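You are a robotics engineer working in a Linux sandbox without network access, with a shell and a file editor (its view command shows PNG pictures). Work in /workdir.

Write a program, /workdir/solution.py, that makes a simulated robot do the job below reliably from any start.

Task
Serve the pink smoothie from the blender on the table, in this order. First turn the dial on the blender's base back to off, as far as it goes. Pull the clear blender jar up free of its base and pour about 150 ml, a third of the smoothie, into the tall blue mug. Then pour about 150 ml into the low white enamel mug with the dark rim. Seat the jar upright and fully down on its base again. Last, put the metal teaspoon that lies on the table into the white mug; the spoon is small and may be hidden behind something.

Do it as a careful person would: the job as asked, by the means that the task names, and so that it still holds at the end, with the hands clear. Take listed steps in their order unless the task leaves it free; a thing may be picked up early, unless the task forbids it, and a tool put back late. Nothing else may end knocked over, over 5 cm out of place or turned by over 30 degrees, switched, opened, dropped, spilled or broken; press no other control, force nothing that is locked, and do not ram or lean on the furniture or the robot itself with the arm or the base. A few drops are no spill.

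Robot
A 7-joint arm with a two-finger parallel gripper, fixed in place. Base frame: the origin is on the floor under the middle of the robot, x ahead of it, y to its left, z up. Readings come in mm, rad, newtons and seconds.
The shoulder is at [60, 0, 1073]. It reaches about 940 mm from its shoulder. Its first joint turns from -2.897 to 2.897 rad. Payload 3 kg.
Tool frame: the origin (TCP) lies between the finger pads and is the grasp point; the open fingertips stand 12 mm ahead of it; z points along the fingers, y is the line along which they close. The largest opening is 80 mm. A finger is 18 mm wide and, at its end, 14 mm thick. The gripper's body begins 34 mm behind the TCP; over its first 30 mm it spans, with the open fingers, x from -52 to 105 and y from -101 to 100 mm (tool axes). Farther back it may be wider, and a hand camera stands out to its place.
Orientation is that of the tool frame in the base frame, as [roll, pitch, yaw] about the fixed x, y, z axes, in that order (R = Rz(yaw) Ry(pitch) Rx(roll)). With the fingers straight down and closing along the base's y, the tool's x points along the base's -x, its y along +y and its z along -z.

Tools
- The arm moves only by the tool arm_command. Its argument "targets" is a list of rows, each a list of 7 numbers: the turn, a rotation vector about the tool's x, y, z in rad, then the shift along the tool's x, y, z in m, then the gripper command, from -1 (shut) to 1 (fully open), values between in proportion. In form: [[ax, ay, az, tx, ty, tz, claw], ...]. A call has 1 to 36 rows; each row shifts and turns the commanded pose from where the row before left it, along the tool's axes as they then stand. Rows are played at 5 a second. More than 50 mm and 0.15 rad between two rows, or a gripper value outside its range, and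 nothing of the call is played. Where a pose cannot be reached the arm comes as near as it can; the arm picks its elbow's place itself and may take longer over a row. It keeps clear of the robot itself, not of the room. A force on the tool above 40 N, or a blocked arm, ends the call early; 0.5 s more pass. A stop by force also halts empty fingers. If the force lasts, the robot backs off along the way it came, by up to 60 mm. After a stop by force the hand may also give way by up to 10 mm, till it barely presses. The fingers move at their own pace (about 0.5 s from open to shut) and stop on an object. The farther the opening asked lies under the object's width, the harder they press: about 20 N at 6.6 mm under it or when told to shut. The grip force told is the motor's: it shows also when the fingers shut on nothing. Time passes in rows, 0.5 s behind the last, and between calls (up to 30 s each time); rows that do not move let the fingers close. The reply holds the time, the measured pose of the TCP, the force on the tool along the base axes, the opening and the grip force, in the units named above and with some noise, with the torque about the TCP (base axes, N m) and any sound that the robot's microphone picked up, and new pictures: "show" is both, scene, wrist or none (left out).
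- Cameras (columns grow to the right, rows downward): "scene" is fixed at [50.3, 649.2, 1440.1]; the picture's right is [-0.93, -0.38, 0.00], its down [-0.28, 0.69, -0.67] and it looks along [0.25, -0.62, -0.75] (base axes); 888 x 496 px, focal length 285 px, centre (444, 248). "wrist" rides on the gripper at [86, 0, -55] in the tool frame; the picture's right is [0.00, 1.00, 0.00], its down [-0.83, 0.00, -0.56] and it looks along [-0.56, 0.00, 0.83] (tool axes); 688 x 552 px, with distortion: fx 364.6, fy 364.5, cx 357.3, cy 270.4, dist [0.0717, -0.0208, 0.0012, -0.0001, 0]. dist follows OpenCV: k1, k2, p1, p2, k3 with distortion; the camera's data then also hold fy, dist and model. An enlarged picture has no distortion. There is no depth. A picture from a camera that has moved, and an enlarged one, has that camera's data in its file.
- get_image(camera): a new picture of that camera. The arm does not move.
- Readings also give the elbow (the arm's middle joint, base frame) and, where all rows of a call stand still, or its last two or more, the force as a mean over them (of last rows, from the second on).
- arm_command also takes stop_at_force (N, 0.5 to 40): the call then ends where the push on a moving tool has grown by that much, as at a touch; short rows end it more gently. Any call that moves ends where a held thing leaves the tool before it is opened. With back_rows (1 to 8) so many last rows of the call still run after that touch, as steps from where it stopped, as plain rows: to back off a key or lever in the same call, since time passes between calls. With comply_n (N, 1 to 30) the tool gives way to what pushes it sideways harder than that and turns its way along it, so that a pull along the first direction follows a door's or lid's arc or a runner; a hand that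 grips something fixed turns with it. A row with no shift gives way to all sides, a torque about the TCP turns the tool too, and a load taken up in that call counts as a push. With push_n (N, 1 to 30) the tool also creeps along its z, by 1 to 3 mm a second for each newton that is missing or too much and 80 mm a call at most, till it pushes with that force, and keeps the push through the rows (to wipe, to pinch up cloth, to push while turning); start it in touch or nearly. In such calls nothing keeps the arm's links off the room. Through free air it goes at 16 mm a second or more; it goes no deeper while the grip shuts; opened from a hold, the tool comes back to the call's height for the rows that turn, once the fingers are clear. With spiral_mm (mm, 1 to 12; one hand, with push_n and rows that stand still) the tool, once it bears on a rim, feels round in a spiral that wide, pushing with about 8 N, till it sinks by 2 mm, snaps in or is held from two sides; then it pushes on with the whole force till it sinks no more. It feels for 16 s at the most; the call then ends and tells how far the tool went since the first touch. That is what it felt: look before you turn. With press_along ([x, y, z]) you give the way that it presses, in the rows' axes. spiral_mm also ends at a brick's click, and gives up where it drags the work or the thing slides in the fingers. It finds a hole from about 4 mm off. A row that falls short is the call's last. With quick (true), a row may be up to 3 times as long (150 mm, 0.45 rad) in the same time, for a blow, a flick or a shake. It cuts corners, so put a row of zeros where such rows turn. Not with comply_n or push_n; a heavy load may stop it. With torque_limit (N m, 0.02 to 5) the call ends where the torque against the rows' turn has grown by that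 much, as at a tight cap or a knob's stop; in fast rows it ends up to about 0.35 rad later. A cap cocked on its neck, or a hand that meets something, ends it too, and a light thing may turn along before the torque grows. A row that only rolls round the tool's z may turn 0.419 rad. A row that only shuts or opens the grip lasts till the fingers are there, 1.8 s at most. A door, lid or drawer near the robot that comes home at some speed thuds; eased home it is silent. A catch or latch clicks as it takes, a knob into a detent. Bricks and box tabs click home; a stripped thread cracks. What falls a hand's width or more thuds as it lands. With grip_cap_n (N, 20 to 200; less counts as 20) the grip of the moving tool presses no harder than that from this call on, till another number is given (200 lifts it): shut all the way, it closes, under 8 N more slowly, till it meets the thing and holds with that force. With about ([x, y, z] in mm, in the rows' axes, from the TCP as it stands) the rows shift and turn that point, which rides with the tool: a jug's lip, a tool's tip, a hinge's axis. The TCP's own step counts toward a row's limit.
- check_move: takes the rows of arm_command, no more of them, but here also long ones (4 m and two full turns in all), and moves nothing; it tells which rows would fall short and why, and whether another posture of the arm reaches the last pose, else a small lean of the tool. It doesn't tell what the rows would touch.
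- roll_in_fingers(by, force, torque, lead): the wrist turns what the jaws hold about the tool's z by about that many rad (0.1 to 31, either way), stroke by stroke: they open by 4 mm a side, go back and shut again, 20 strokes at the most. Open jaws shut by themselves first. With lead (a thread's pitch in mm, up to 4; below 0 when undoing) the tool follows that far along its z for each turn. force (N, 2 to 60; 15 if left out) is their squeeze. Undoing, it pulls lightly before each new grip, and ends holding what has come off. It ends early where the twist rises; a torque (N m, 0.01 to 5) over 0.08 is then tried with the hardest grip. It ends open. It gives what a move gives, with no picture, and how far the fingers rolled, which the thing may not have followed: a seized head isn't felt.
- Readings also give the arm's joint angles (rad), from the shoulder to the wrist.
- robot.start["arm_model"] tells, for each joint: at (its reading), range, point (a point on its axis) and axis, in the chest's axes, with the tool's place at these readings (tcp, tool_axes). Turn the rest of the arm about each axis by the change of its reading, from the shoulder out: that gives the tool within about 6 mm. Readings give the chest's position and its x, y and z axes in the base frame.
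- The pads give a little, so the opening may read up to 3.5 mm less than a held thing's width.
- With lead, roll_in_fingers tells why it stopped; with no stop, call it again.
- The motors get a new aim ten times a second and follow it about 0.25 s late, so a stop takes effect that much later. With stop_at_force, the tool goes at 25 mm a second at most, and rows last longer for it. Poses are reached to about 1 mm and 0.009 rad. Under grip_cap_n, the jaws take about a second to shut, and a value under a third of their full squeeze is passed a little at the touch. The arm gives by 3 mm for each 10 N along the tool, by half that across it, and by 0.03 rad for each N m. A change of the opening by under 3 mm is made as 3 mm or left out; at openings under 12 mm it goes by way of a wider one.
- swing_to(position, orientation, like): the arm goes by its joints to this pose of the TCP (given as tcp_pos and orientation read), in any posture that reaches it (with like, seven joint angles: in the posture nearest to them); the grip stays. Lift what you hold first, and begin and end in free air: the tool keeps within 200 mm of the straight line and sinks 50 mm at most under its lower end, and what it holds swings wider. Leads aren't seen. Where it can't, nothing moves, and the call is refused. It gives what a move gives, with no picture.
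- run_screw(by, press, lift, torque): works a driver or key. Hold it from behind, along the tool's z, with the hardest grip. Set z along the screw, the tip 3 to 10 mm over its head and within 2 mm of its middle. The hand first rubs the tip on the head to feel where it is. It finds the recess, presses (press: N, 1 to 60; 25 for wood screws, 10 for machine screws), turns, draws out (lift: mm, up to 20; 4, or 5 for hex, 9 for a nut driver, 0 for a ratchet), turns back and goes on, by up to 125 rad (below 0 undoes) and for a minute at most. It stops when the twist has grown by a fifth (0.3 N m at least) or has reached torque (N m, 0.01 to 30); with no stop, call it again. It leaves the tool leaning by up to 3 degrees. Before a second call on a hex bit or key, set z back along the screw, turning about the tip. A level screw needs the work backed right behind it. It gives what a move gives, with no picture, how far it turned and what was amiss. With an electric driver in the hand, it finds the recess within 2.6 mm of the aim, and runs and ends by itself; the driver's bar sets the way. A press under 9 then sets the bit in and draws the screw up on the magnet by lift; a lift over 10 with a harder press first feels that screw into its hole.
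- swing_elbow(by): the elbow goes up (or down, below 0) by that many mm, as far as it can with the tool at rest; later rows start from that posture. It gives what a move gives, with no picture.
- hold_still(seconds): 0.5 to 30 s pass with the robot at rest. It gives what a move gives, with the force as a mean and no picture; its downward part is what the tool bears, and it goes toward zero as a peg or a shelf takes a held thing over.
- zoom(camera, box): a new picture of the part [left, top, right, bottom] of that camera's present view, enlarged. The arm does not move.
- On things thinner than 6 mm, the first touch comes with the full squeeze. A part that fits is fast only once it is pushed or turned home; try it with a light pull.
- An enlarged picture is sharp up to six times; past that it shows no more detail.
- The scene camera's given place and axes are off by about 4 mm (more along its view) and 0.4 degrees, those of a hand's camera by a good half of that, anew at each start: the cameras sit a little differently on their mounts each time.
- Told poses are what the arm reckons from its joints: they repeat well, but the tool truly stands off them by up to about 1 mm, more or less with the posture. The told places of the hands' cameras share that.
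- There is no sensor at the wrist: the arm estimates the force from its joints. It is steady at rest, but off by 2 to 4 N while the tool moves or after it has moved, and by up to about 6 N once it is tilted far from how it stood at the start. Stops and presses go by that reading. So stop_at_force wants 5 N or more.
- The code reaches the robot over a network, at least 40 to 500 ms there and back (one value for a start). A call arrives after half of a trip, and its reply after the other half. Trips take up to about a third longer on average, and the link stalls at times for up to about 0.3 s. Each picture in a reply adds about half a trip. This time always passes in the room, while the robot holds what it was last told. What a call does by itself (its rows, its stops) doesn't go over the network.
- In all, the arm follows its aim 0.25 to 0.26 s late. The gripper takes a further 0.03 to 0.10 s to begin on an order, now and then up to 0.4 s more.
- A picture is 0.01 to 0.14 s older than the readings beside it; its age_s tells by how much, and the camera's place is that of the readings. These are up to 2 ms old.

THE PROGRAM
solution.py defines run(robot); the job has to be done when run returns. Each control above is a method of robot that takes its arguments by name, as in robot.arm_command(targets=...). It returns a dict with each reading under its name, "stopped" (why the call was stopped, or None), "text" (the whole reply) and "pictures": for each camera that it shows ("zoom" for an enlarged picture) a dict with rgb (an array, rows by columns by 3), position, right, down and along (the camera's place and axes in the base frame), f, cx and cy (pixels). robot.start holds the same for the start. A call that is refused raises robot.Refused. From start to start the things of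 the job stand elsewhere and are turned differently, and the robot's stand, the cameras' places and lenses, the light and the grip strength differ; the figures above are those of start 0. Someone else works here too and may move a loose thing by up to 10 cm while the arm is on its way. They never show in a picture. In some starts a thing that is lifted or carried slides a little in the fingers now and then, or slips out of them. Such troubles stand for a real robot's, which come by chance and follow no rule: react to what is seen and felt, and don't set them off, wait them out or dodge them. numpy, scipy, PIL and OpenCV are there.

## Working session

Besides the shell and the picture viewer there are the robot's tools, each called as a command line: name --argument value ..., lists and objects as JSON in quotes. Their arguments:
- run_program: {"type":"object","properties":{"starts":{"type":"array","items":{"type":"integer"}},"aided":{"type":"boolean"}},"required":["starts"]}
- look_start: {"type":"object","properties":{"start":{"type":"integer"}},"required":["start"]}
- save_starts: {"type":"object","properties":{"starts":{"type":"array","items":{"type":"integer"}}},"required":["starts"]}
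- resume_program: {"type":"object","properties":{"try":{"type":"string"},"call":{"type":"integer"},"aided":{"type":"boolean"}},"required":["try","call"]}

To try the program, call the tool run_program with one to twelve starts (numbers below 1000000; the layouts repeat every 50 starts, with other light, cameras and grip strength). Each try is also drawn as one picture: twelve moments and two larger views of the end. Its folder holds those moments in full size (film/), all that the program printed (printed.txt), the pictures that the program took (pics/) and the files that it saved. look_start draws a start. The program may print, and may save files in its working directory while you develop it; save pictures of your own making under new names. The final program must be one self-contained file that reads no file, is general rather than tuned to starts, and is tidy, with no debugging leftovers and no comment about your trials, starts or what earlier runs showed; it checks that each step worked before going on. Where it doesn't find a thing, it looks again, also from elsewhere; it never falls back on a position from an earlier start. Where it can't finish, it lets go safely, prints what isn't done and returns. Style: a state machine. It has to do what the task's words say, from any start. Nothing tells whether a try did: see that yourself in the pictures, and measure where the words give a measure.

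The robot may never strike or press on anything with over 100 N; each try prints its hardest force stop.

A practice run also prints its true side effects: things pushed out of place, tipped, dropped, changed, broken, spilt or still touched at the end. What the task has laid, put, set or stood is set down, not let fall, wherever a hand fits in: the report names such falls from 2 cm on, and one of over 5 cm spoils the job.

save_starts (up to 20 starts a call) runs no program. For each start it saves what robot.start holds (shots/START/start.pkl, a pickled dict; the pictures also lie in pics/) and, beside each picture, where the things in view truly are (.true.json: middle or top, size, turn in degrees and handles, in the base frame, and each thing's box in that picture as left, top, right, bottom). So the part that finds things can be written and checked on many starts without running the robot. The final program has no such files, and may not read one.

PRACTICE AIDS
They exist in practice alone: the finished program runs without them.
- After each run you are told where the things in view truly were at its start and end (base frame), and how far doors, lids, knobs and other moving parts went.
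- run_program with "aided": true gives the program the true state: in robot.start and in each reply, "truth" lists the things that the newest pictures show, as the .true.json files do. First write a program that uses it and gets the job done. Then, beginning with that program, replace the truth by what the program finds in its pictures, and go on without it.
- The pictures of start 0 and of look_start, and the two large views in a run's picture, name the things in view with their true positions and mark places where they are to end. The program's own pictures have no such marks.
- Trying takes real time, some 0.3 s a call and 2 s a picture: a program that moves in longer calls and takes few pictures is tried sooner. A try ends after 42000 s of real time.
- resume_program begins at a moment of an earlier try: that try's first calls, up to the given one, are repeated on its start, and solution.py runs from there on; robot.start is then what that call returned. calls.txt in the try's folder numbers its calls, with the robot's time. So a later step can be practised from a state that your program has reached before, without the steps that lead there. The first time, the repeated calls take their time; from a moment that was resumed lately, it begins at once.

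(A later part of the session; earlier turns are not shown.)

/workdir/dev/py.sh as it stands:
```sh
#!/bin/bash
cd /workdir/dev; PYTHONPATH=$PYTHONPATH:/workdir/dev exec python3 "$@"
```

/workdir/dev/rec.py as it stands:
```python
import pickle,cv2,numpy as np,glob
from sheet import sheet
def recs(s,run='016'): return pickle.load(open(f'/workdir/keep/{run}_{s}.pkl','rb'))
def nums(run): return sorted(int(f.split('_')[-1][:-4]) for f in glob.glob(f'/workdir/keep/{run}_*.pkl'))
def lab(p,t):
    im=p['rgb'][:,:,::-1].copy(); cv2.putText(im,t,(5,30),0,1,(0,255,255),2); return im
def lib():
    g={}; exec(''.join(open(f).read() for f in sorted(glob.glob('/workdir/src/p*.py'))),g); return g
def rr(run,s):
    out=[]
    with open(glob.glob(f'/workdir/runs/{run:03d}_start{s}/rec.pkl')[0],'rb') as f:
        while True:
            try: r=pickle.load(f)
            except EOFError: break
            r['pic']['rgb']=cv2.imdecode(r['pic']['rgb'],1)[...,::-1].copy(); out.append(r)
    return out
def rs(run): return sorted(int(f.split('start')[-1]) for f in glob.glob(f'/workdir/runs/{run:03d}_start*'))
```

run_program --starts '[3007,3003,3015,4021,4026,4005,4008,4018,4020,4027,4033,4016]'

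```text
start 3007: the program ran to its end; ended at 350 s after 188 calls; force stops 0; side effects: none; picture: runs/031_start3007/film.png
truly, at the start (base frame, mm): blender dial middle [413.0, -452.0, 821.0], turned to 60.0 degrees (shut 0.0, open 60.0); blender jar middle [498.0, -426.0, 1006.0], turned -82.0 degrees; tall mug middle [246.0, -484.0, 823.0], turned -9.0 degrees; enamel mug middle [781.0, -258.0, 800.0], turned -41.0 degrees; blender seat top [500.0, -440.0, 895.0], turned -82.0 degrees; coffee spoon middle [438.0, -213.0, 767.0], turned -173.0 degrees
truly, at the end (base frame, mm): blender dial middle [413.0, -452.0, 821.0], turned to 0.0 degrees (shut 0.0, open 60.0); blender jar middle [500.0, -425.0, 1006.0], turned -82.0 degrees; tall mug middle [246.0, -476.0, 823.0], turned -4.0 degrees; enamel mug middle [781.0, -258.0, 800.0], turned -41.0 degrees; blender seat top [500.0, -440.0, 895.0], turned -82.0 degrees; coffee spoon middle [789.0, -249.0, 819.0], turned -179.0 degrees; casserole lid middle [15.0, -485.0, 919.0], turned -90.0 degrees; cordless blender middle [500.0, -440.0, 838.0], turned -82.0 degrees; clear bag middle [425.0, -615.0, 808.0]; glass casserole middle [15.0, -485.0, 828.0], turned -90.0 degrees; small pot lid middle [175.0, -735.0, 893.0], turned -90.0 degrees; napkin ring middle [425.0, -589.0, 777.0], turned -90.0 degrees; lid middle [515.0, -715.0, 988.0], turned -40.0 degrees; clear food tub middle [322.0, -703.0, 820.0], turned -90.0 degrees; clear wrap middle [100.0, -286.0, 763.0], its own corners [[0.0, -204.0, 760.0], [-18.0, -337.0, 761.0], [199.0, -369.0, 760.0], [218.0, -234.0, 762.0]], 97% lying open; napkin ring middle [425.0, -641.0, 777.0], turned -90.0 degrees
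truly, parts that move: blender dial turns from 0 (shut) to 60 (open) degrees: 60 at the start, -0 to 60 on the way, 0 at the end

start 3003: the program ran to its end; ended at 508 s after 244 calls; force stops 0; side effects: none; picture: runs/031_start3003/film.png
truly, at the start (base frame, mm): blender dial middle [502.0, 363.0, 821.0], turned to 60.0 degrees (shut 0.0, open 60.0); blender jar middle [476.0, 448.0, 1006.0], turned 8.0 degrees; tall mug middle [513.0, 234.0, 823.0], turned 73.0 degrees; enamel mug middle [269.0, 417.0, 800.0], turned -4.0 degrees; coffee spoon middle [288.0, 240.0, 767.0], turned 35.0 degrees; casserole lid middle [535.0, -35.0, 919.0], turned 0.0 degrees
truly, at the end (base frame, mm): blender dial middle [502.0, 363.0, 821.0], turned to 0.0 degrees (shut 0.0, open 60.0); blender jar middle [475.0, 449.0, 1006.0], turned 8.0 degrees; tall mug middle [513.0, 236.0, 823.0], turned 75.0 degrees; enamel mug middle [269.0, 417.0, 800.0], turned -4.0 degrees; coffee spoon middle [254.0, 450.0, 827.0], turned -86.0 degrees; small pot lid middle [785.0, 125.0, 893.0], turned 0.0 degrees; casserole lid middle [535.0, -35.0, 919.0], turned 0.0 degrees; lid middle [765.0, 465.0, 988.0], turned 50.0 degrees; clear food tub middle [753.0, 272.0, 820.0], turned 0.0 degrees; clear bag middle [665.0, 375.0, 808.0]; red cap middle [872.0, 250.0, 935.0], turned 0.0 degrees; red cap middle [858.0, 335.0, 935.0], turned 8.0 degrees; napkin ring middle [639.0, 375.0, 777.0], turned 0.0 degrees; cordless blender middle [490.0, 450.0, 838.0], turned 8.0 degrees; glass casserole middle [535.0, -35.0, 828.0], turned 0.0 degrees; steel pot middle [785.0, 125.0, 817.0], turned 0.0 degrees
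truly, parts that move: blender dial turns from 0 (shut) to 60 (open) degrees: 60 at the start, -0 to 60 on the way, 0 at the end

start 3015: the program ran to its end; ended at 334 s after 156 calls; force stops 0; side effects: none; picture: runs/031_start3015/film.png
truly, at the start (base frame, mm): blender dial middle [502.0, 363.0, 821.0], turned to 60.0 degrees (shut 0.0, open 60.0); blender jar middle [476.0, 448.0, 1006.0], turned 8.0 degrees; tall mug middle [285.0, 261.0, 823.0], turned 5.0 degrees; enamel mug middle [346.0, 662.0, 800.0], turned 90.0 degrees; coffee spoon middle [384.0, 256.0, 767.0], turned -98.0 degrees; casserole lid middle [535.0, -35.0, 919.0], turned 0.0 degrees
truly, at the end (base frame, mm): blender dial middle [502.0, 363.0, 821.0], turned to 0.0 degrees (shut 0.0, open 60.0); blender jar middle [475.0, 449.0, 1006.0], turned 8.0 degrees; tall mug middle [285.0, 262.0, 823.0], turned 4.0 degrees; enamel mug middle [346.0, 662.0, 800.0], turned 90.0 degrees; coffee spoon middle [371.0, 631.0, 825.0], turned 150.0 degrees; blender lid middle [485.0, 660.0, 777.0], turned 0.0 degrees; cordless blender middle [490.0, 450.0, 838.0], turned 8.0 degrees; white cap middle [685.0, 665.0, 1029.0], turned 20.0 degrees; gallon jug middle [680.0, 677.0, 891.0], turned 20.0 degrees
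truly, parts that move: blender dial turns from 0 (shut) to 60 (open) degrees: 60 at the start, -0 to 60 on the way, 0 at the end

start 4021: the program ran to its end; ended at 325 s after 176 calls; force stops 0; side effects: none; picture: runs/031_start4021/film.png
truly, at the start (base frame, mm): blender dial middle [502.0, 463.0, 821.0], turned to 60.0 degrees (shut 0.0, open 60.0); blender jar middle [476.0, 548.0, 1006.0], turned 8.0 degrees; tall mug middle [493.0, 358.0, 823.0], turned -134.0 degrees; enamel mug middle [287.0, 708.0, 800.0], turned 40.0 degrees; coffee spoon middle [277.0, 519.0, 767.0], turned -112.0 degrees
truly, at the end (base frame, mm): blender dial middle [502.0, 463.0, 821.0], turned to 0.0 degrees (shut 0.0, open 60.0); blender jar middle [476.0, 550.0, 1006.0], turned 9.0 degrees; tall mug middle [443.0, 394.0, 823.0], turned -134.0 degrees; enamel mug middle [287.0, 708.0, 800.0], turned 40.0 degrees; coffee spoon middle [285.0, 715.0, 819.0], turned -119.0 degrees; cordless blender middle [490.0, 550.0, 838.0], turned 8.0 degrees; blender lid middle [485.0, 760.0, 777.0], turned 0.0 degrees
truly, parts that move: blender dial turns from 0 (shut) to 60 (open) degrees: 60 at the start, 0 to 60 on the way, 0 at the end

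start 4026: the program ran to its end; ended at 280 s after 153 calls; force stops 0; side effects: none; picture: runs/031_start4026/film.png
truly, at the start (base frame, mm): blender dial middle [502.0, 463.0, 821.0], turned to 60.0 degrees (shut 0.0, open 60.0); blender jar middle [476.0, 548.0, 1006.0], turned 8.0 degrees; tall mug middle [423.0, 344.0, 823.0], turned -100.0 degrees; enamel mug middle [270.0, 662.0, 800.0], turned -94.0 degrees; coffee spoon middle [320.0, 506.0, 767.0], turned 89.0 degrees
truly, at the end (base frame, mm): blender dial middle [502.0, 463.0, 821.0], turned to 0.0 degrees (shut 0.0, open 60.0); blender jar middle [476.0, 549.0, 1006.0], turned 9.0 degrees; tall mug middle [425.0, 343.0, 823.0], turned -100.0 degrees; enamel mug middle [270.0, 662.0, 800.0], turned -94.0 degrees; coffee spoon middle [289.0, 677.0, 818.0], turned -179.0 degrees; cordless blender middle [490.0, 550.0, 838.0], turned 8.0 degrees; blender lid middle [485.0, 760.0, 777.0], turned 0.0 degrees
truly, parts that move: blender dial turns from 0 (shut) to 60 (open) degrees: 60 at the start, -0 to 60 on the way, 0 at the end

start 4005: the program ran to its end; ended at 288 s after 125 calls; force stops 1, the hardest at 46 N; side effects: spilled 129 ml or g; coffee spoon was dropped, not set down; something was spilt; picture: runs/031_start4005/film.png
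truly, at the start (base frame, mm): blender dial middle [502.0, 463.0, 821.0], turned to 60.0 degrees (shut 0.0, open 60.0); blender jar middle [476.0, 548.0, 1006.0], turned 8.0 degrees; tall mug middle [284.0, 317.0, 823.0], turned 4.0 degrees; enamel mug middle [264.0, 678.0, 800.0], turned -72.0 degrees; coffee spoon middle [264.0, 528.0, 767.0], turned -48.0 degrees
truly, at the end (base frame, mm): blender dial middle [503.0, 462.0, 821.0], turned to 0.0 degrees (shut 0.0, open 60.0); blender jar middle [361.0, 726.0, 824.0], turned 18.0 degrees; tall mug middle [284.0, 317.0, 823.0], turned 4.0 degrees; enamel mug middle [251.0, 676.0, 800.0], turned -55.0 degrees; blender seat top [490.0, 549.0, 895.0], turned 8.0 degrees; coffee spoon middle [79.0, 429.0, 11.0], turned -9.0 degrees; cordless blender middle [490.0, 549.0, 838.0], turned 8.0 degrees; clear wrap middle [336.0, 150.0, 763.0], its own corners [[254.0, 50.0, 760.0], [387.0, 32.0, 761.0], [419.0, 249.0, 760.0], [284.0, 268.0, 762.0]], 97% lying open
truly, parts that move: blender dial turns from 0 (shut) to 60 (open) degrees: 60 at the start, -0 to 60 on the way, 0 at the end

start 4008: the program ran to its end; ended at 318 s after 149 calls; force stops 0; side effects: none; picture: runs/031_start4008/film.png
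truly, at the start (base frame, mm): blender dial middle [502.0, 363.0, 821.0], turned to 60.0 degrees (shut 0.0, open 60.0); blender jar middle [476.0, 448.0, 1006.0], turned 8.0 degrees; tall mug middle [294.0, 266.0, 823.0], turned 114.0 degrees; enamel mug middle [329.0, 714.0, 800.0], turned -97.0 degrees; blender seat top [490.0, 450.0, 895.0], turned 8.0 degrees; casserole lid middle [535.0, -35.0, 919.0], turned 0.0 degrees
truly, at the end (base frame, mm): blender dial middle [502.0, 363.0, 821.0], turned to 0.0 degrees (shut 0.0, open 60.0); blender jar middle [474.0, 450.0, 1006.0], turned 8.0 degrees; tall mug middle [295.0, 266.0, 823.0], turned 113.0 degrees; enamel mug middle [329.0, 714.0, 800.0], turned -97.0 degrees; blender seat top [490.0, 450.0, 895.0], turned 8.0 degrees; coffee spoon middle [351.0, 740.0, 820.0], turned -150.0 degrees; blender lid middle [485.0, 660.0, 777.0], turned 0.0 degrees; white cap middle [685.0, 665.0, 1029.0], turned 20.0 degrees; cordless blender middle [490.0, 450.0, 838.0], turned 8.0 degrees; gallon jug middle [680.0, 677.0, 891.0], turned 20.0 degrees
truly, parts that move: blender dial turns from 0 (shut) to 60 (open) degrees: 60 at the start, -0 to 60 on the way, 0 at the end

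start 4018: the program ran to its end; ended at 362 s after 140 calls; force stops 0; side effects: none; picture: runs/031_start4018/film.png
truly, at the start (base frame, mm): blender dial middle [363.0, -502.0, 821.0], turned to 60.0 degrees (shut 0.0, open 60.0); blender jar middle [448.0, -476.0, 1006.0], turned -82.0 degrees; tall mug middle [241.0, -276.0, 823.0], turned -89.0 degrees; enamel mug middle [678.0, -289.0, 800.0], turned -177.0 degrees; coffee spoon middle [420.0, -278.0, 767.0], turned -64.0 degrees
truly, at the end (base frame, mm): blender dial middle [363.0, -502.0, 821.0], turned to 0.0 degrees (shut 0.0, open 60.0); blender jar middle [451.0, -475.0, 1006.0], turned -82.0 degrees; tall mug middle [241.0, -276.0, 823.0], turned -89.0 degrees; enamel mug middle [678.0, -289.0, 800.0], turned -178.0 degrees; coffee spoon middle [703.0, -273.0, 818.0], turned -123.0 degrees; blender lid middle [660.0, -485.0, 777.0], turned -90.0 degrees; cordless blender middle [450.0, -490.0, 838.0], turned -82.0 degrees
truly, parts that move: blender dial turns from 0 (shut) to 60 (open) degrees: 60 at the start, -0 to 60 on the way, 0 at the end

start 4020: the program ran to its end; ended at 270 s after 127 calls; force stops 0; side effects: none; picture: runs/031_start4020/film.png
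truly, at the start (base frame, mm): blender dial middle [502.0, 413.0, 821.0], turned to 60.0 degrees (shut 0.0, open 60.0); blender jar middle [476.0, 498.0, 1006.0], turned 8.0 degrees; tall mug middle [286.0, 337.0, 823.0], turned -76.0 degrees; enamel mug middle [286.0, 817.0, 800.0], turned -133.0 degrees; blender seat top [490.0, 500.0, 895.0], turned 8.0 degrees; coffee spoon middle [319.0, 540.0, 767.0], turned 83.0 degrees; cordless blender middle [490.0, 500.0, 838.0], turned 8.0 degrees; casserole lid middle [535.0, 15.0, 919.0], turned 0.0 degrees
truly, at the end (base frame, mm): blender dial middle [502.0, 413.0, 821.0], turned to 0.0 degrees (shut 0.0, open 60.0); blender jar middle [476.0, 500.0, 1006.0], turned 9.0 degrees; tall mug middle [286.0, 337.0, 823.0], turned -76.0 degrees; enamel mug middle [286.0, 817.0, 800.0], turned -133.0 degrees; blender seat top [490.0, 500.0, 895.0], turned 8.0 degrees; coffee spoon middle [315.0, 839.0, 820.0], turned -151.0 degrees; blender lid middle [485.0, 710.0, 777.0], turned 0.0 degrees; cordless blender middle [490.0, 500.0, 838.0], turned 8.0 degrees; white cap middle [685.0, 715.0, 1029.0], turned 20.0 degrees
truly, parts that move: blender dial turns from 0 (shut) to 60 (open) degrees: 60 at the start, -0 to 60 on the way, 0 at the end

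start 4027: the program ran to its end; ended at 312 s after 127 calls; force stops 0; side effects: none; picture: runs/031_start4027/film.png
truly, at the start (base frame, mm): blender dial middle [502.0, 363.0, 821.0], turned to 60.0 degrees (shut 0.0, open 60.0); blender jar middle [476.0, 448.0, 1006.0], turned 8.0 degrees; tall mug middle [276.0, 269.0, 823.0], turned 164.0 degrees; enamel mug middle [322.0, 649.0, 800.0], turned -156.0 degrees; blender seat top [490.0, 450.0, 895.0], turned 8.0 degrees; coffee spoon middle [277.0, 425.0, 767.0], turned -111.0 degrees; cordless blender middle [490.0, 450.0, 838.0], turned 8.0 degrees
truly, at the end (base frame, mm): blender dial middle [502.0, 363.0, 821.0], turned to 0.0 degrees (shut 0.0, open 60.0); blender jar middle [474.0, 450.0, 1006.0], turned 7.0 degrees; tall mug middle [276.0, 269.0, 823.0], turned 164.0 degrees; enamel mug middle [322.0, 649.0, 800.0], turned -156.0 degrees; blender seat top [490.0, 450.0, 895.0], turned 8.0 degrees; coffee spoon middle [356.0, 643.0, 820.0], turned 151.0 degrees; blender lid middle [485.0, 660.0, 777.0], turned 0.0 degrees; cordless blender middle [490.0, 450.0, 838.0], turned 8.0 degrees; gallon jug middle [680.0, 677.0, 891.0], turned 20.0 degrees
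truly, parts that move: blender dial turns from 0 (shut) to 60 (open) degrees: 60 at the start, -0 to 60 on the way, 0 at the end

start 4033: the program ran to its end; ended at 224 s after 115 calls; force stops 0; side effects: none; picture: runs/031_start4033/film.png
truly, at the start (base frame, mm): blender dial middle [502.0, 363.0, 821.0], turned to 60.0 degrees (shut 0.0, open 60.0); blender jar middle [476.0, 448.0, 1006.0], turned 8.0 degrees; tall mug middle [270.0, 298.0, 823.0], turned 153.0 degrees; enamel mug middle [292.0, 740.0, 800.0], turned 29.0 degrees; blender seat top [490.0, 450.0, 895.0], turned 8.0 degrees; coffee spoon middle [278.0, 419.0, 767.0], turned -16.0 degrees
truly, at the end (base frame, mm): blender dial middle [502.0, 363.0, 821.0], turned to 0.0 degrees (shut 0.0, open 60.0); blender jar middle [475.0, 450.0, 1006.0], turned 8.0 degrees; tall mug middle [270.0, 298.0, 823.0], turned 153.0 degrees; enamel mug middle [292.0, 740.0, 800.0], turned 29.0 degrees; blender seat top [490.0, 450.0, 895.0], turned 8.0 degrees; coffee spoon middle [282.0, 752.0, 818.0], turned -91.0 degrees; blender lid middle [485.0, 660.0, 777.0], turned 0.0 degrees; cordless blender middle [490.0, 450.0, 838.0], turned 8.0 degrees
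truly, parts that move: blender dial turns from 0 (shut) to 60 (open) degrees: 60 at the start, -0 to 60 on the way, 0 at the end

start 4016: the program ran to its end; ended at 403 s after 178 calls; force stops 0; side effects: none; picture: runs/031_start4016/film.png
truly, at the start (base frame, mm): blender dial middle [363.0, -502.0, 821.0], turned to 60.0 degrees (shut 0.0, open 60.0); blender jar middle [448.0, -476.0, 1006.0], turned -82.0 degrees; tall mug middle [281.0, -469.0, 823.0], turned -67.0 degrees; enamel mug middle [665.0, -309.0, 800.0], turned -113.0 degrees; blender seat top [450.0, -490.0, 895.0], turned -82.0 degrees; coffee spoon middle [374.0, -311.0, 767.0], turned -164.0 degrees
truly, at the end (base frame, mm): blender dial middle [363.0, -502.0, 821.0], turned to 0.0 degrees (shut 0.0, open 60.0); blender jar middle [450.0, -475.0, 1006.0], turned -82.0 degrees; tall mug middle [281.0, -471.0, 823.0], turned -67.0 degrees; enamel mug middle [665.0, -309.0, 800.0], turned -113.0 degrees; blender seat top [450.0, -490.0, 895.0], turned -82.0 degrees; coffee spoon middle [660.0, -314.0, 820.0], turned 64.0 degrees; blender lid middle [660.0, -485.0, 777.0], turned -90.0 degrees; cordless blender middle [450.0, -490.0, 838.0], turned -82.0 degrees; white cap middle [665.0, -685.0, 1029.0], turned -70.0 degrees
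truly, parts that move: blender dial turns from 0 (shut) to 60 (open) degrees: 60 at the start, -0 to 60 on the way, 0 at the end
```

```bash
cd /workdir; for d in runs/031_start*; do echo "## $d"; grep -v '^  #\|^   >\|^==' $d/log.txt | cut -c1-150; grep 'measure_serving' $d/log.txt | cut -c1-120; done
```

```text
## runs/031_start3003
       -100., -100., -100., -100., -100., -100., -100., -100.]))
       -100.,  -16.,  -23.,  -27., -100.,  -25., -100., -100.]))
PICK_SPOON: the arm fell short
PICK_SPOON: the spoon does not lie flat between the fingers
179 ml in the blue mug, 159 ml in the white mug
The smoothie is served.
  #123 zoom t-1.0 real7180 cpu0.0 measure_serving<g<check_servings
   > measure_serving ('blue', 'reckoned 169', 'measured', 179, 'left 131')
  #129 zoom t-1.0 real7206 cpu0.0 measure_serving<g<check_servings
   > measure_serving ('white', 'reckoned 153', 'measured', 159, 'left 126')
## runs/031_start3007
       -100., -100., -100., -100., -100., -100., -100., -100.]))
         44.,   44.,   44.,   36.,    0., -100., -100., -100.]))
157 ml in the blue mug, 149 ml in the white mug
The smoothie is served.
  #121 zoom t-1.0 real7412 cpu0.0 measure_serving<g<check_servings
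   > measure_serving ('blue', 'reckoned 143', 'measured', 157, 'left 158')
  #126 zoom t-1.0 real7432 cpu0.0 measure_serving<g<check_servings
   > measure_serving ('white', 'reckoned 155', 'measured', 149, 'left 151')
## runs/031_start3015
        -50.,  -33.,  -23., -100., -100., -100., -100., -100.]))
         42.,   43.,   43.,   22.,    0., -100., -100., -100.]))
181 ml in the blue mug, 148 ml in the white mug
The smoothie is served.
  #126 zoom t-1.0 real7736 cpu0.0 measure_serving<g<check_servings
   > measure_serving ('blue', 'reckoned 166', 'measured', 181, 'left 124')
  #132 zoom t-1.0 real7760 cpu0.0 measure_serving<g<check_servings
   > measure_serving ('white', 'reckoned 152', 'measured', 148, 'left 116')
## runs/031_start4005
        -31.,  -31.,  -39., -100.,  -30., -100., -100., -100.]))
         15.,   16.,   20.,   25.,   30.,    1., -100., -100.]))
PICK_SPOON: the force on the tool passed its limit at 46 N (the readings are from after the stop); the commanded pose is now the measured one
Traceback (most recent call last):
  File "solution.py", line 2227, in run
    try: _run(Spy(robot))
         ~~~~^^^^^^^^^^^^
  File "solution.py", line 2142, in run
    state = getattr(job, state.name.lower())()
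  File "solution.py", line 2219, in g
    return f(self)
  File "solution.py", line 2240, in pick_spoon
    return _pick_spoon(self)
  File "solution.py", line 2082, in pick_spoon
    self.table.find_spoon()
    ~~~~~~~~~~~~~~~~~~~~~^^
  File "solution.py", line 1425, in find_spoon
    if not self.search(lambda view: spot_spoon(view, middle, 420), self.look_at_spoon):
           ~~~~~~~~~~~^^^^^^^^^^^^^^^^^^^^^^^^^^^^^^^^^^^^^^^^^^^^^^^^^^^^^^^^^^^^^^^^
  File "solution.py", line 1290, in search
    if any(examine(at) for at, _ in likely):
       ~~~^^^^^^^^^^^^^^^^^^^^^^^^^^^^^^^^^
  File "solution.py", line 1290, in <genexpr>
    if any(examine(at) for at, _ in likely):
           ~~~~~~~^^^^
  File "solution.py", line 2196, in g
    r = f(self, *a, **k)
  File "solution.py", line 1412, in look_at_spoon
    self.wide_view = self.arm.picture()
                     ~~~~~~~~~~~~~~~~^^
  File "solution.py", line 524, in picture
    data = self.call('get_image', camera=camera)['pictures'][camera]
           ~~~~~~~~~^^^^^^^^^^^^^^^^^^^^^^^^^^^^
  File "solution.py", line 360, in call
    reply = getattr(self.robot, tool)(**arguments)
  File "solution.py", line 2168, in call
    if t - s._t0 > LIMIT: raise TimeoutError('real time guard')
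                          ^^^^^^^^^^^^^^^^^^^^^^^^^^^^^^^^^^^^^
TimeoutError: real time guard
  #88 zoom t-1.0 real7268 cpu0.0 measure_serving<g<check_servings
   > measure_serving ('blue', 'reckoned 162', 'measured', 144, 'left 144')
  #94 zoom t-1.0 real7296 cpu0.0 measure_serving<g<check_servings
   > measure_serving ('white', 'reckoned 148', 'measured', 168, 'left 152')
## runs/031_start4008
        -23.,  -37.,  -53., -100., -100., -100., -100., -100.]))
         42.,   43.,   43.,   34.,    7., -100., -100., -100.]))
150 ml in the blue mug, 149 ml in the white mug
The smoothie is served.
  #122 zoom t-1.0 real7622 cpu0.0 measure_serving<g<check_servings
   > measure_serving ('blue', 'reckoned 151', 'measured', 150, 'left 155')
  #128 zoom t-1.0 real7647 cpu0.0 measure_serving<g<check_servings
   > measure_serving ('white', 'reckoned 154', 'measured', 149, 'left 155')
## runs/031_start4016
       -100., -100., -100., -100., -100., -100., -100., -100.]))
         45.,   40.,   35.,   17.,    0., -100., -100., -100.]))
PICK_SPOON: the spoon does not lie flat between the fingers
141 ml in the blue mug, 148 ml in the white mug
The smoothie is served.
  #125 zoom t-1.0 real7730 cpu0.0 measure_serving<g<check_servings
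   > measure_serving ('blue', 'reckoned 146', 'measured', 141, 'left 163')
  #131 zoom t-1.0 real7752 cpu0.0 measure_serving<g<check_servings
   > measure_serving ('white', 'reckoned 145', 'measured', 148, 'left 165')
## runs/031_start4018
       -100.,  -25., -100., -100., -100., -100., -100., -100.]))
         42.,   42.,    3.,    0., -100., -100., -100., -100.]))
PICK_SPOON: the spoon does not lie flat between the fingers
164 ml in the blue mug, 142 ml in the white mug
The smoothie is served.
  #84 zoom t-1.0 real7708 cpu0.0 measure_serving<g<check_servings
   > measure_serving ('blue', 'reckoned 167', 'measured', 164, 'left 149')
  #90 zoom t-1.0 real7732 cpu0.0 measure_serving<g<check_servings
   > measure_serving ('white', 'reckoned 147', 'measured', 142, 'left 151')
## runs/031_start4020
       -100.,  -30.,  -26., -100., -100., -100., -100., -100.]))
         46.,   46.,   46.,   46.,   26.,    0., -100., -100.]))
152 ml in the blue mug, 149 ml in the white mug
The smoothie is served.
  #87 zoom t-1.0 real6644 cpu0.0 measure_serving<g<check_servings
   > measure_serving ('blue', 'reckoned 154', 'measured', 152, 'left 152')
  #93 zoom t-1.0 real6673 cpu0.0 measure_serving<g<check_servings
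   > measure_serving ('white', 'reckoned 152', 'measured', 149, 'left 153')
## runs/031_start4021
MAKE_ROOM: the blue mug is no longer there
        -12.,  -23., -100., -100., -100., -100., -100., -100.]))
         38.,   39.,   40.,   44.,   28.,    0., -100., -100.]))
128 ml in the blue mug, 162 ml in the white mug
The smoothie is served.
  #147 zoom t-1.0 real7094 cpu0.0 measure_serving<g<check_servings
   > measure_serving ('blue', 'reckoned 142', 'measured', 128, 'left 151')
  #153 zoom t-1.0 real7122 cpu0.0 measure_serving<g<check_servings
   > measure_serving ('white', 'reckoned 170', 'measured', 162, 'left 158')
## runs/031_start4026
        -30., -100., -100., -100., -100., -100., -100., -100.]))
         19.,   23.,   29.,   36.,   24., -100., -100., -100.]))
141 ml in the blue mug, 158 ml in the white mug
The smoothie is served.
  #125 zoom t-1.0 real6937 cpu0.0 measure_serving<g<check_servings
   > measure_serving ('blue', 'reckoned 149', 'measured', 141, 'left 161')
  #131 zoom t-1.0 real6968 cpu0.0 measure_serving<g<check_servings
   > measure_serving ('white', 'reckoned 161', 'measured', 158, 'left 164')
## runs/031_start4027
        -35.,  -29.,  -35., -100., -100., -100., -100., -100.]))
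         30.,   35.,   41.,   19.,    0., -100., -100., -100.]))
128 ml in the blue mug, 148 ml in the white mug
The smoothie is served.
  #88 zoom t-1.0 real7731 cpu0.0 measure_serving<g<check_servings
   > measure_serving ('blue', 'reckoned 138', 'measured', 128, 'left 180')
  #94 zoom t-1.0 real7754 cpu0.0 measure_serving<g<check_servings
   > measure_serving ('white', 'reckoned 150', 'measured', 148, 'left 185')
## runs/031_start4033
        -30.,  -27., -100., -100., -100., -100., -100., -100.]))
         39.,   40.,   41.,   42.,   27.,    0., -100., -100.]))
155 ml in the blue mug, 141 ml in the white mug
The smoothie is served.
  #88 zoom t-1.0 real6566 cpu0.0 measure_serving<g<check_servings
   > measure_serving ('blue', 'reckoned 153', 'measured', 155, 'left 157')
  #94 zoom t-1.0 real6594 cpu0.0 measure_serving<g<check_servings
   > measure_serving ('white', 'reckoned 153', 'measured', 141, 'left 156')
```

```bash
cd /workdir; awk '/== GRIP_JAR/{f=1} f' runs/031_start4005/log.txt | cut -c1-230 | grep -v "pour_room\|look_at_mug\|spot_mug" | head -120
```

```text
== GRIP_JAR 51.2
  #31 swing_to t53.5 real146 cpu0.3 qerr 0.02
  #34 swing_to t57.0 real157 cpu0.3 qerr 0.02
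  #37 swing_to t60.9 real172 cpu1.2 qerr 0.00
  #38 zoom t-1.0 real174 cpu0.0 grip<grip_jar<g
  #39 zoom t-1.0 real180 cpu1.2 look<g<grip
   > look (array([337.5,  -0. ,   0.1,  -0.6,  -0.7]), {'centre': None, 'yaw': None, 'tilt': None, 'handles': None})
  #40 arm_command t64.1 real184 cpu0.3 rows5 p[ 353.6  604.8 1019.9] F[0.1 3.5 4. ] w43.9
  #41 arm_command t66.5 real190 cpu0.0 rows2 p[ 395.7  588.4 1018.3] F[-2.4  2.9  2.7] w43.9
  #42 zoom t-1.0 real192 cpu0.0 look<g<grip
   > look (array([337.4,  -0. ,   0.1,  -0.4,  -0.7]), {'centre': None, 'yaw': None, 'tilt': None, 'handles': None})
  #43 arm_command t68.0 real196 cpu0.6 rows1 p[ 395.5  587.1 1019.4] F[-2.4  3.9  3. ] w43.9
  #44 arm_command t69.1 real200 cpu0.0 rows2 p[ 395.4  587.1 1019.3] F[-2.4  3.6  3.1] w15.8
== LIFT_JAR 69.1
  #45 arm_command t72.9 real215 cpu0.0 rows16 p[ 437.3  570.8 1065.2] F[-9.7  6.6  2.1] w15.8
  #46 arm_command t75.6 real225 cpu0.0 rows11 p[ 439.9  568.2 1128.5] F[-3.   5.1 -6.3] w15.8
  #47 zoom t-1.0 real228 cpu0.0 check_hold<g<lift_jar
   > check_hold (np.True_, array([126.2,  -2.5,  -2. ,   0.6,  -0.3,   0.1]), array([621.9, 491.9, 205.6, -23. ,  16.8]), {'centre': None, 'yaw': None, 'tilt': None, 'handles': None})
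== POUR 75.6
        -31.,  -31.,  -39., -100.,  -30., -100., -100., -100.]))
  #48 arm_command t80.5 real351 cpu0.8 rows16 p[ 153.6  486.7 1064.4] F[-1.4  3.2 -8. ] w15.8
  #49 zoom t-1.0 real354 cpu0.0 sight_mug<pour<pour
  #50 zoom t-1.0 real357 cpu0.2 check_hold<g<pour
   > check_hold (np.True_, array([126. ,  -3.3,  -1.3,   0.3,   0.2,  -0.4]), array([283.2, 368.5, 110.6, -42. ,  59.1]), {'centre': None, 'yaw': None, 'tilt': None, 'handles': None})
  #51 arm_command t82.5 real509 cpu0.6 rows3 p[ 136.9  433.2 1046. ] F[-1.   3.8 -6. ] w15.8
  #52 zoom t-1.0 real523 cpu0.0 check_hold<g<tip
   > check_hold (np.True_, array([126.9,  -0.5,  -3.2,  -0. ,   0.3,  -0.4]), array([255. , 322.9,  94.2, -44. ,  66.3]), {'centre': None, 'yaw': None, 'tilt': None, 'handles': None})
  #53 arm_command t85.5 real1179 cpu0.5 rows9 p[ 149.2  422.6 1048.6] F[-1.   3.9 -5.9] w15.8
  #54 zoom t-1.0 real1192 cpu0.0 check_hold<g<tip
   > check_hold (np.True_, array([126.8,  -0.5,  -3.4,   0.1,   0.2,  -0.3]), array([257.7, 324.3, 104.2, -42. ,  72.9]), {'centre': None, 'yaw': None, 'tilt': None, 'handles': None})
  #55 arm_command t88.2 real1955 cpu0.7 rows7 p[ 152.7  420.1 1052.9] F[-1.2  2.6 -6.2] w15.8
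  #56 zoom t-1.0 real1978 cpu0.0 check_hold<g<tip
   > check_hold (np.True_, array([125.9,  -2.6,  -2.4,   0.4,  -0.1,  -0.1]), array([256.9, 323.9, 113.4, -43.2,  74.9]), {'centre': None, 'yaw': None, 'tilt': None, 'handles': None})
  #57 hold_still t92.0 real2879 cpu0.7 rows0 p[ 152.6  420.1 1053. ] F[-1.2  2.7 -5.7] w15.8
   > tip ('blue', (np.float64(-43.00956413415443), 70.93199256426428, 74.62444741763794), array([256.8, 323.9, 113.5, -43.2,  74.9]), np.float64(161.57766745264092))
  #58 arm_command t93.4 real3214 cpu0.0 rows4 p[ 139.1  433.6 1062. ] F[-0.7  3.8 -5.4] w15.8
  #59 arm_command t97.3 real3643 cpu0.0 rows16 p[ 438.7  569.  1128.9] F[-2.5  5.3 -5.8] w15.8
== POUR 97.3
         15.,   16.,   20.,   25.,   30.,    1., -100., -100.]))
  #60 arm_command t102.9 real3927 cpu0.2 rows24 p[  68.8  732.8 1026. ] F[-0.9  3.1 -6.9] w15.8
  #61 zoom t-1.0 real3943 cpu0.0 sight_mug<pour<pour
  #62 zoom t-1.0 real3979 cpu0.1 check_hold<g<pour
   > check_hold (np.True_, array([125.8,   0.5,  -5.4,   2.1,   0.9,  -0.5]), array([239.8, 743.3,  70.8,   1.5,  62.4]), {'centre': None, 'yaw': None, 'tilt': None, 'handles': None})
  #63 arm_command t105.2 real4148 cpu0.7 rows3 p[  93.8  679.1 1013.7] F[-1.5  4.  -6.5] w15.8
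  #64 zoom t-1.0 real4160 cpu0.0 check_hold<g<tip
   > check_hold (np.True_, array([126. ,   0.3,  -4.9,   0.2,   0.1,  -0.2]), array([248.5, 686.3,  65.1,   2.6,  69.8]), {'centre': None, 'yaw': None, 'tilt': None, 'handles': None})
  #65 arm_command t108.5 real4743 cpu0.7 rows10 p[ 112.3  686.7 1015.6] F[-0.8  0.3 -6.2] w15.8
  #66 zoom t-1.0 real4761 cpu0.0 check_hold<g<tip
   > check_hold (np.True_, array([126.1,  -0.3,  -4.2,   0.2,   0. ,  -0.2]), array([247.2, 692.3,  77.7,   1.3,  77.6]), {'centre': None, 'yaw': None, 'tilt': None, 'handles': None})
  #67 arm_command t111.1 real5298 cpu0.7 rows6 p[ 117.1  685.4 1017.9] F[ 0.4  2.1 -6.9] w15.8
  #68 zoom t-1.0 real5311 cpu0.0 check_hold<g<tip
   > check_hold (np.True_, array([126.6,  -0.6,  -6.7,   0.3,  -0.2,   0.1]), array([256.4, 691.1,  77.2,   2. ,  75.7]), {'centre': None, 'yaw': None, 'tilt': None, 'handles': None})
  #69 arm_command t114.2 real5932 cpu0.7 rows9 p[ 117.5  685.8 1018.4] F[-0.3  3.8 -5.3] w15.8
  #70 zoom t-1.0 real5950 cpu0.0 check_hold<g<tip
   > check_hold (np.True_, array([126.6,  -0.6,  -6.8,   0.4,  -0.3,   0. ]), array([248.3, 690.7,  82.7,   1.7,  78.9]), {'centre': None, 'yaw': None, 'tilt': None, 'handles': None})
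  #71 hold_still t118.0 real6750 cpu0.7 rows0 p[ 117.5  685.8 1018.4] F[-0.3  3.8 -5. ] w15.8
   > tip ('white', (np.float64(2.097727754450826), 74.90820839581892, 78.99378896681853), array([248.3, 690.7,  82.7,   1.7,  78.9]), np.float64(148.20814274350636))
  #72 arm_command t119.4 real7030 cpu0.0 rows4 p[  96.9  686.1 1029.7] F[ 0.8  3.9 -5.1] w15.8
  #73 arm_command t125.5 real7174 cpu0.0 rows24 p[ 437.8  567.  1130.7] F[ 0.6  5.2 -4.2] w15.8
== SEAT_JAR 125.5
  #74 arm_command t126.9 real7181 cpu0.0 rows4 p[ 438.4  568.3 1130.9] F[-1.1  5.  -4.4] w15.8
  #75 zoom t-1.0 real7185 cpu0.0 check_hold<g<set_down
   > check_hold (np.True_, array([125.4,   1.4,  -5.9,   0.1,   0.1,   0.1]), array([627.2, 488.5, 195.1, -22.8,  23.7]), {'centre': None, 'yaw': None, 'tilt': None, 'handles': None})
  #76 arm_command t129.0 real7194 cpu0.6 rows4 p[ 426.7  575.6 1085.3] F[-2.2  4.3 -2.4] w15.8
  #77 arm_command t130.4 real7201 cpu0.0 rows1 p[ 429.8  573.  1064.7] F[-2.8  2.9 -2.9] w15.8
  #78 arm_command t133.4 real7213 cpu0.0 rows8 p[ 391.8  589.7 1022.1] F[-1.5  5.3  6.1] w15.8
  #79 zoom t-1.0 real7218 cpu0.0 look<g<set_down
   > look (array([331.6,  -0. ,   0.8,   4.6,   4. ]), {'centre': None, 'yaw': None, 'tilt': None, 'handles': None})
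== RELEASE_JAR 133.4
  #80 arm_command t136.9 real7231 cpu0.6 rows2 p[ 392.6  589.7 1021.5] F[-1.9  4.2  1.4] w43.9
  #81 arm_command t139.9 real7240 cpu0.0 rows12 p[ 309.7  646.9 1077.2] F[-2.5  4.7  1.9] w43.9
  #82 zoom t-1.0 real7243 cpu0.0 look<g<release
   > look (array([337.7,   0.1,   0.5,  -0.2,   0.6]), {'centre': None, 'yaw': None, 'tilt': None, 'handles': None})
== CHECK_SERVINGS 139.9
  #83 swing_to t142.7 real7251 cpu0.9 qerr 0.03
  #84 swing_to t144.5 real7258 cpu0.0 qerr 0.08
  #87 swing_to t146.3 real7267 cpu0.3 qerr 0.02
  #88 zoom t-1.0 real7268 cpu0.0 measure_serving<g<check_servings
   > measure_serving ('blue', 'reckoned 162', 'measured', 144, 'left 144')
  #89 swing_to t148.4 real7275 cpu0.3 qerr 0.01
  #90 swing_to t150.8 real7281 cpu0.0 qerr 0.06
  #93 swing_to t153.9 real7294 cpu0.3 qerr 0.05
  #94 zoom t-1.0 real7296 cpu0.0 measure_serving<g<check_servings
   > measure_serving ('white', 'reckoned 148', 'measured', 168, 'left 152')
== PICK_SPOON 153.9
  #95 swing_to t182.8 real7394 cpu25.9 qerr 0.05
  #96 get_image t-1.0 real7396 cpu0.0 look_at_spoon<g<<genexpr>
  #97 zoom t-1.0 real7398 cpu0.0 look_at_spoon<g<<genexpr>
  #98 zoom t-1.0 real7403 cpu1.2 look_at_spoon<g<<genexpr>
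   > look_at_spoon (True, array([270.6, 527.1, 760. ]), (array([264.6, 527. , 760. ]), np.float64(311.44408675024243)), array([nan, nan, nan]))
   > pick (False, None, 43.9)
== DRAG_SPOON 182.8
  #99 swing_to t202.0 real7464 cpu15.9 qerr 0.01
  #100 swing_to t203.9 real7469 cpu0.0 qerr 0.02
   > go_over (46.5, array([-50.6, -30.1,   0. ]), (array([267.6, 503. , 760. ]), np.float64(241.44408675024243)), np.float64(34.999999999999986))
  #101 arm_command t205.1 real7473 cpu0.0 rows2 p[295.5 492.  885.3] F[-1.9  1.3  1.1] w0.0
  #102 arm_command t209.3 real7487 cpu0.0 rows4 p[296.  491.  794.5] F[-1.3  1.2  1.8] w0.0
  #103 arm_command t212.6 real7498 cpu0.0 rows12 p[295.6 492.7 777.7] F[-0.2  2.4  3.7] w0.0 STOP stopped in row 12: the force on the tool changed by as much as was asked; the commanded po
   > touch 2.4
  #104 arm_command t213.3 real7500 cpu0.0 rows1 p[295.5 492.5 777.4] F[-0.2  3.5  6. ] w0.0
  #105 arm_command t217.5 real7515 cpu0.0 rows18 p[245.8 460.4 777. ] F[1.5 1.  4.9] w0.0
  #106 arm_command t219.3 real7522 cpu0.0 rows6 p[245.1 460.  884.3] F[-2.3  1.9 -1.1] w0.0 | heard: thud
== PICK_SPOON 219.3
  #107 swing_to t221.5 real7530 cpu0.3 qerr 0.02
  #108 get_image t-1.0 real7532 cpu0.0 look_at_spoon<g<find_spoon
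  #109 zoom t-1.0 real7533 cpu0.0 look_at_spoon<g<find_spoon
  #110 zoom t-1.0 real7540 cpu1.2 look_at_spoon<g<find_spoon
  #111 zoom t-1.0 real7541 cpu0.1 look_at_spoon<g<find_spoon
   > trace error look_at_spoon TypeError('<lambda>() takes 3 positional arguments but 4 were given')
  #112 swing_to t249.7 real7652 cpu25.7 qerr 0.00
  #113 get_image t-1.0 real7654 cpu0.0 look_at_spoon<g<<genexpr>
  #114 zoom t-1.0 real7655 cpu0.0 look_at_spoon<g<<genexpr>
  #115 zoom t-1.0 real7660 cpu1.2 look_at_spoon<g<<genexpr>
  #116 zoom t-1.0 real7662 cpu0.1 look_at_spoon<g<<genexpr>
   > look_at_spoon (False, array([270.6, 527.1, 760. ]), (array([267.6, 503. , 760. ]), np.float64(241.44408675024243)), array([nan, nan, nan]))
  #117 swing_to t255.0 real7673 cpu0.6 qerr 0.06
  #118 swing_to t257.4 real7681 cpu0.0 qerr 0.90 STOP the force on the tool passed its limit at 46 N (the readings are from after the stop); the
PICK_SPOON: the force on the tool passed its limit at 46 N (the readings are from after the stop); the commanded pose is now the measured one
== PICK_SPOON 257.4
  #119 swing_to t259.4 real7702 cpu0.3 qerr 0.03
```

View /workdir/runs/031_start4005/film.png

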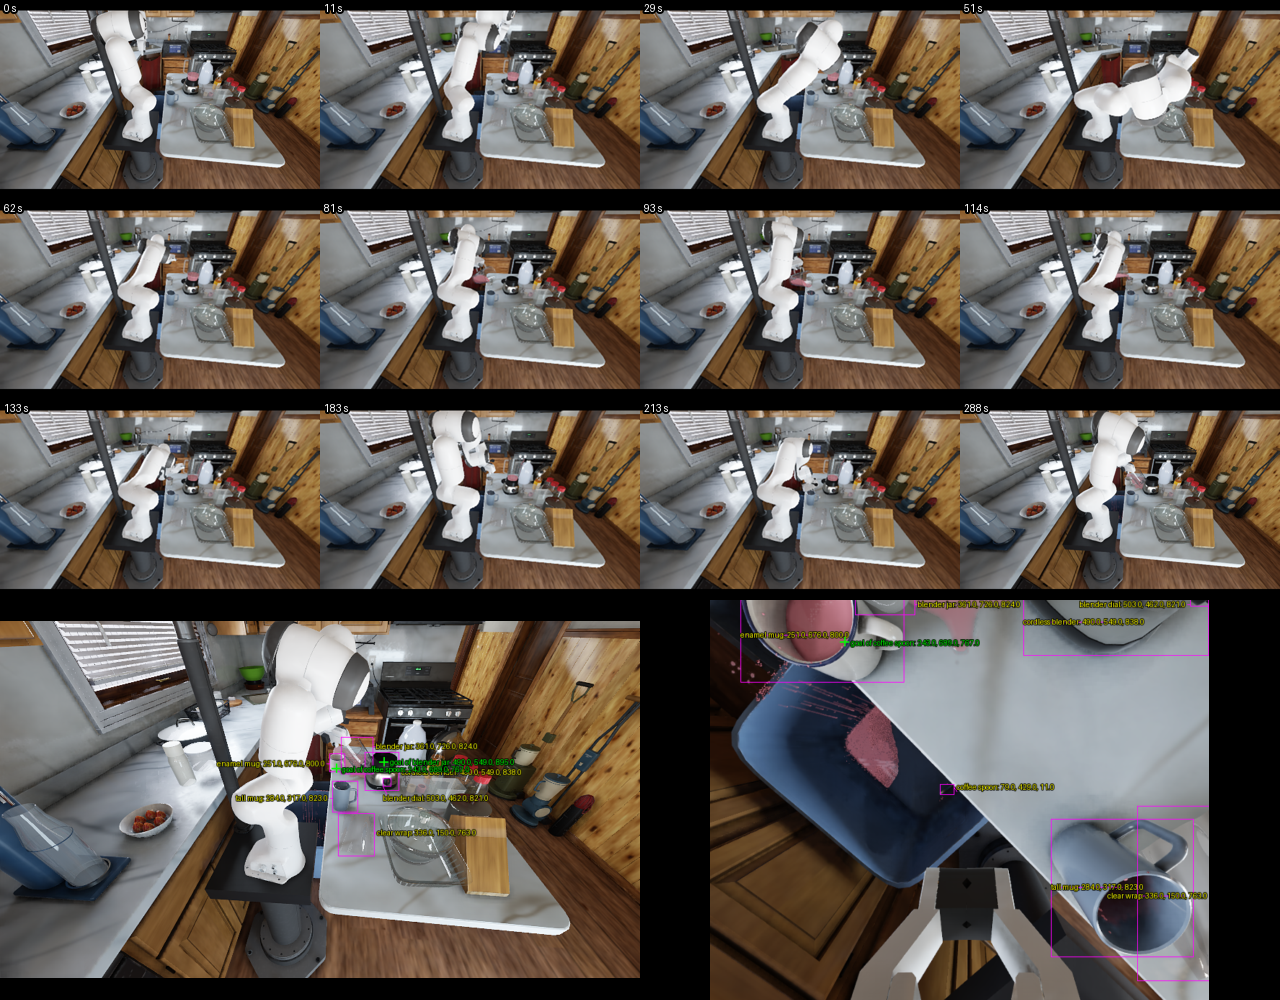

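```bash
cd /workdir; tail -n +1 runs/031_start4005/log.txt | awk '/#117/{f=1} f' | cut -c1-200 | head -24; ls runs/031_start4005/film runs/031_start4005/pics | head -40; cat dev/show.py; dev/py.sh show.py 31 3 0.6 4005:96,97,98,108,109,113
```

```text
  #117 swing_to t255.0 real7673 cpu0.6 qerr 0.06
  #118 swing_to t257.4 real7681 cpu0.0 qerr 0.90 STOP the force on the tool passed its limit at 46 N (the readings are from after the stop); the
PICK_SPOON: the force on the tool passed its limit at 46 N (the readings are from after the stop); the commanded pose is now the measured one
== PICK_SPOON 257.4
  #119 swing_to t259.4 real7702 cpu0.3 qerr 0.03
  #120 swing_to t260.8 real7830 cpu0.0 qerr 0.06
  #121 get_image t-1.0 real7838 cpu0.0 look_at_spoon<g<find_spoon
  #122 zoom t-1.0 real7851 cpu0.0 look_at_spoon<g<find_spoon
  #123 zoom t-1.0 real7951 cpu1.1 look_at_spoon<g<find_spoon
  #124 zoom t-1.0 real7969 cpu0.1 look_at_spoon<g<find_spoon
   > trace error look_at_spoon TypeError('<lambda>() takes 3 positional arguments but 4 were given')
  #125 swing_to t287.5 real9287 cpu24.2 qerr 0.04
Traceback (most recent call last):
  File "solution.py", line 2227, in run
    try: _run(Spy(robot))
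         ~~~~^^^^^^^^^^^^
  File "solution.py", line 2142, in run
    state = getattr(job, state.name.lower())()
  File "solution.py", line 2219, in g
    return f(self)
  File "solution.py", line 2240, in pick_spoon
    return _pick_spoon(self)
  File "solution.py", line 2082, in pick_spoon
    self.table.find_spoon()
runs/031_start4005/film:
00_0s.png
01_11s.png
02_29s.png
03_51s.png
04_62s.png
05_81s.png
06_93s.png
07_114s.png
08_133s.png
09_183s.png
10_213s.png
11_288s.png

runs/031_start4005/pics:
000_scene.json
000_scene.png
000_wrist.json
000_wrist.png
001_scene.json
001_scene.png
002_wrist.json
002_wrist.png
004_zoom.json
004_zoom.png
008_zoom.json
008_zoom.png
010_wrist.json
010_wrist.png
013_wrist.json
013_wrist.png
015_wrist.json
015_wrist.png
019_wrist.json
019_wrist.png
020_zoom.json
020_zoom.png
023_wrist.json
023_wrist.png
024_zoom.json
# show.py run cols scale start:n,n,n ...
from rec import *
import sys
run,cols,sc=int(sys.argv[1]),int(sys.argv[2]),float(sys.argv[3]); ims=[]
for a in sys.argv[4:]:
    s,ns=a.split(':'); R=rr(run,s)
    for n in ns.split(','):
        ims+=[lab(r['pic'],f"{s}#{r['n']}") for r in R if (n.isdigit() and r['n']==int(n)) or n in r['who']]
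sheet(ims,'../tmp/a.jpg',cols,sc)
```

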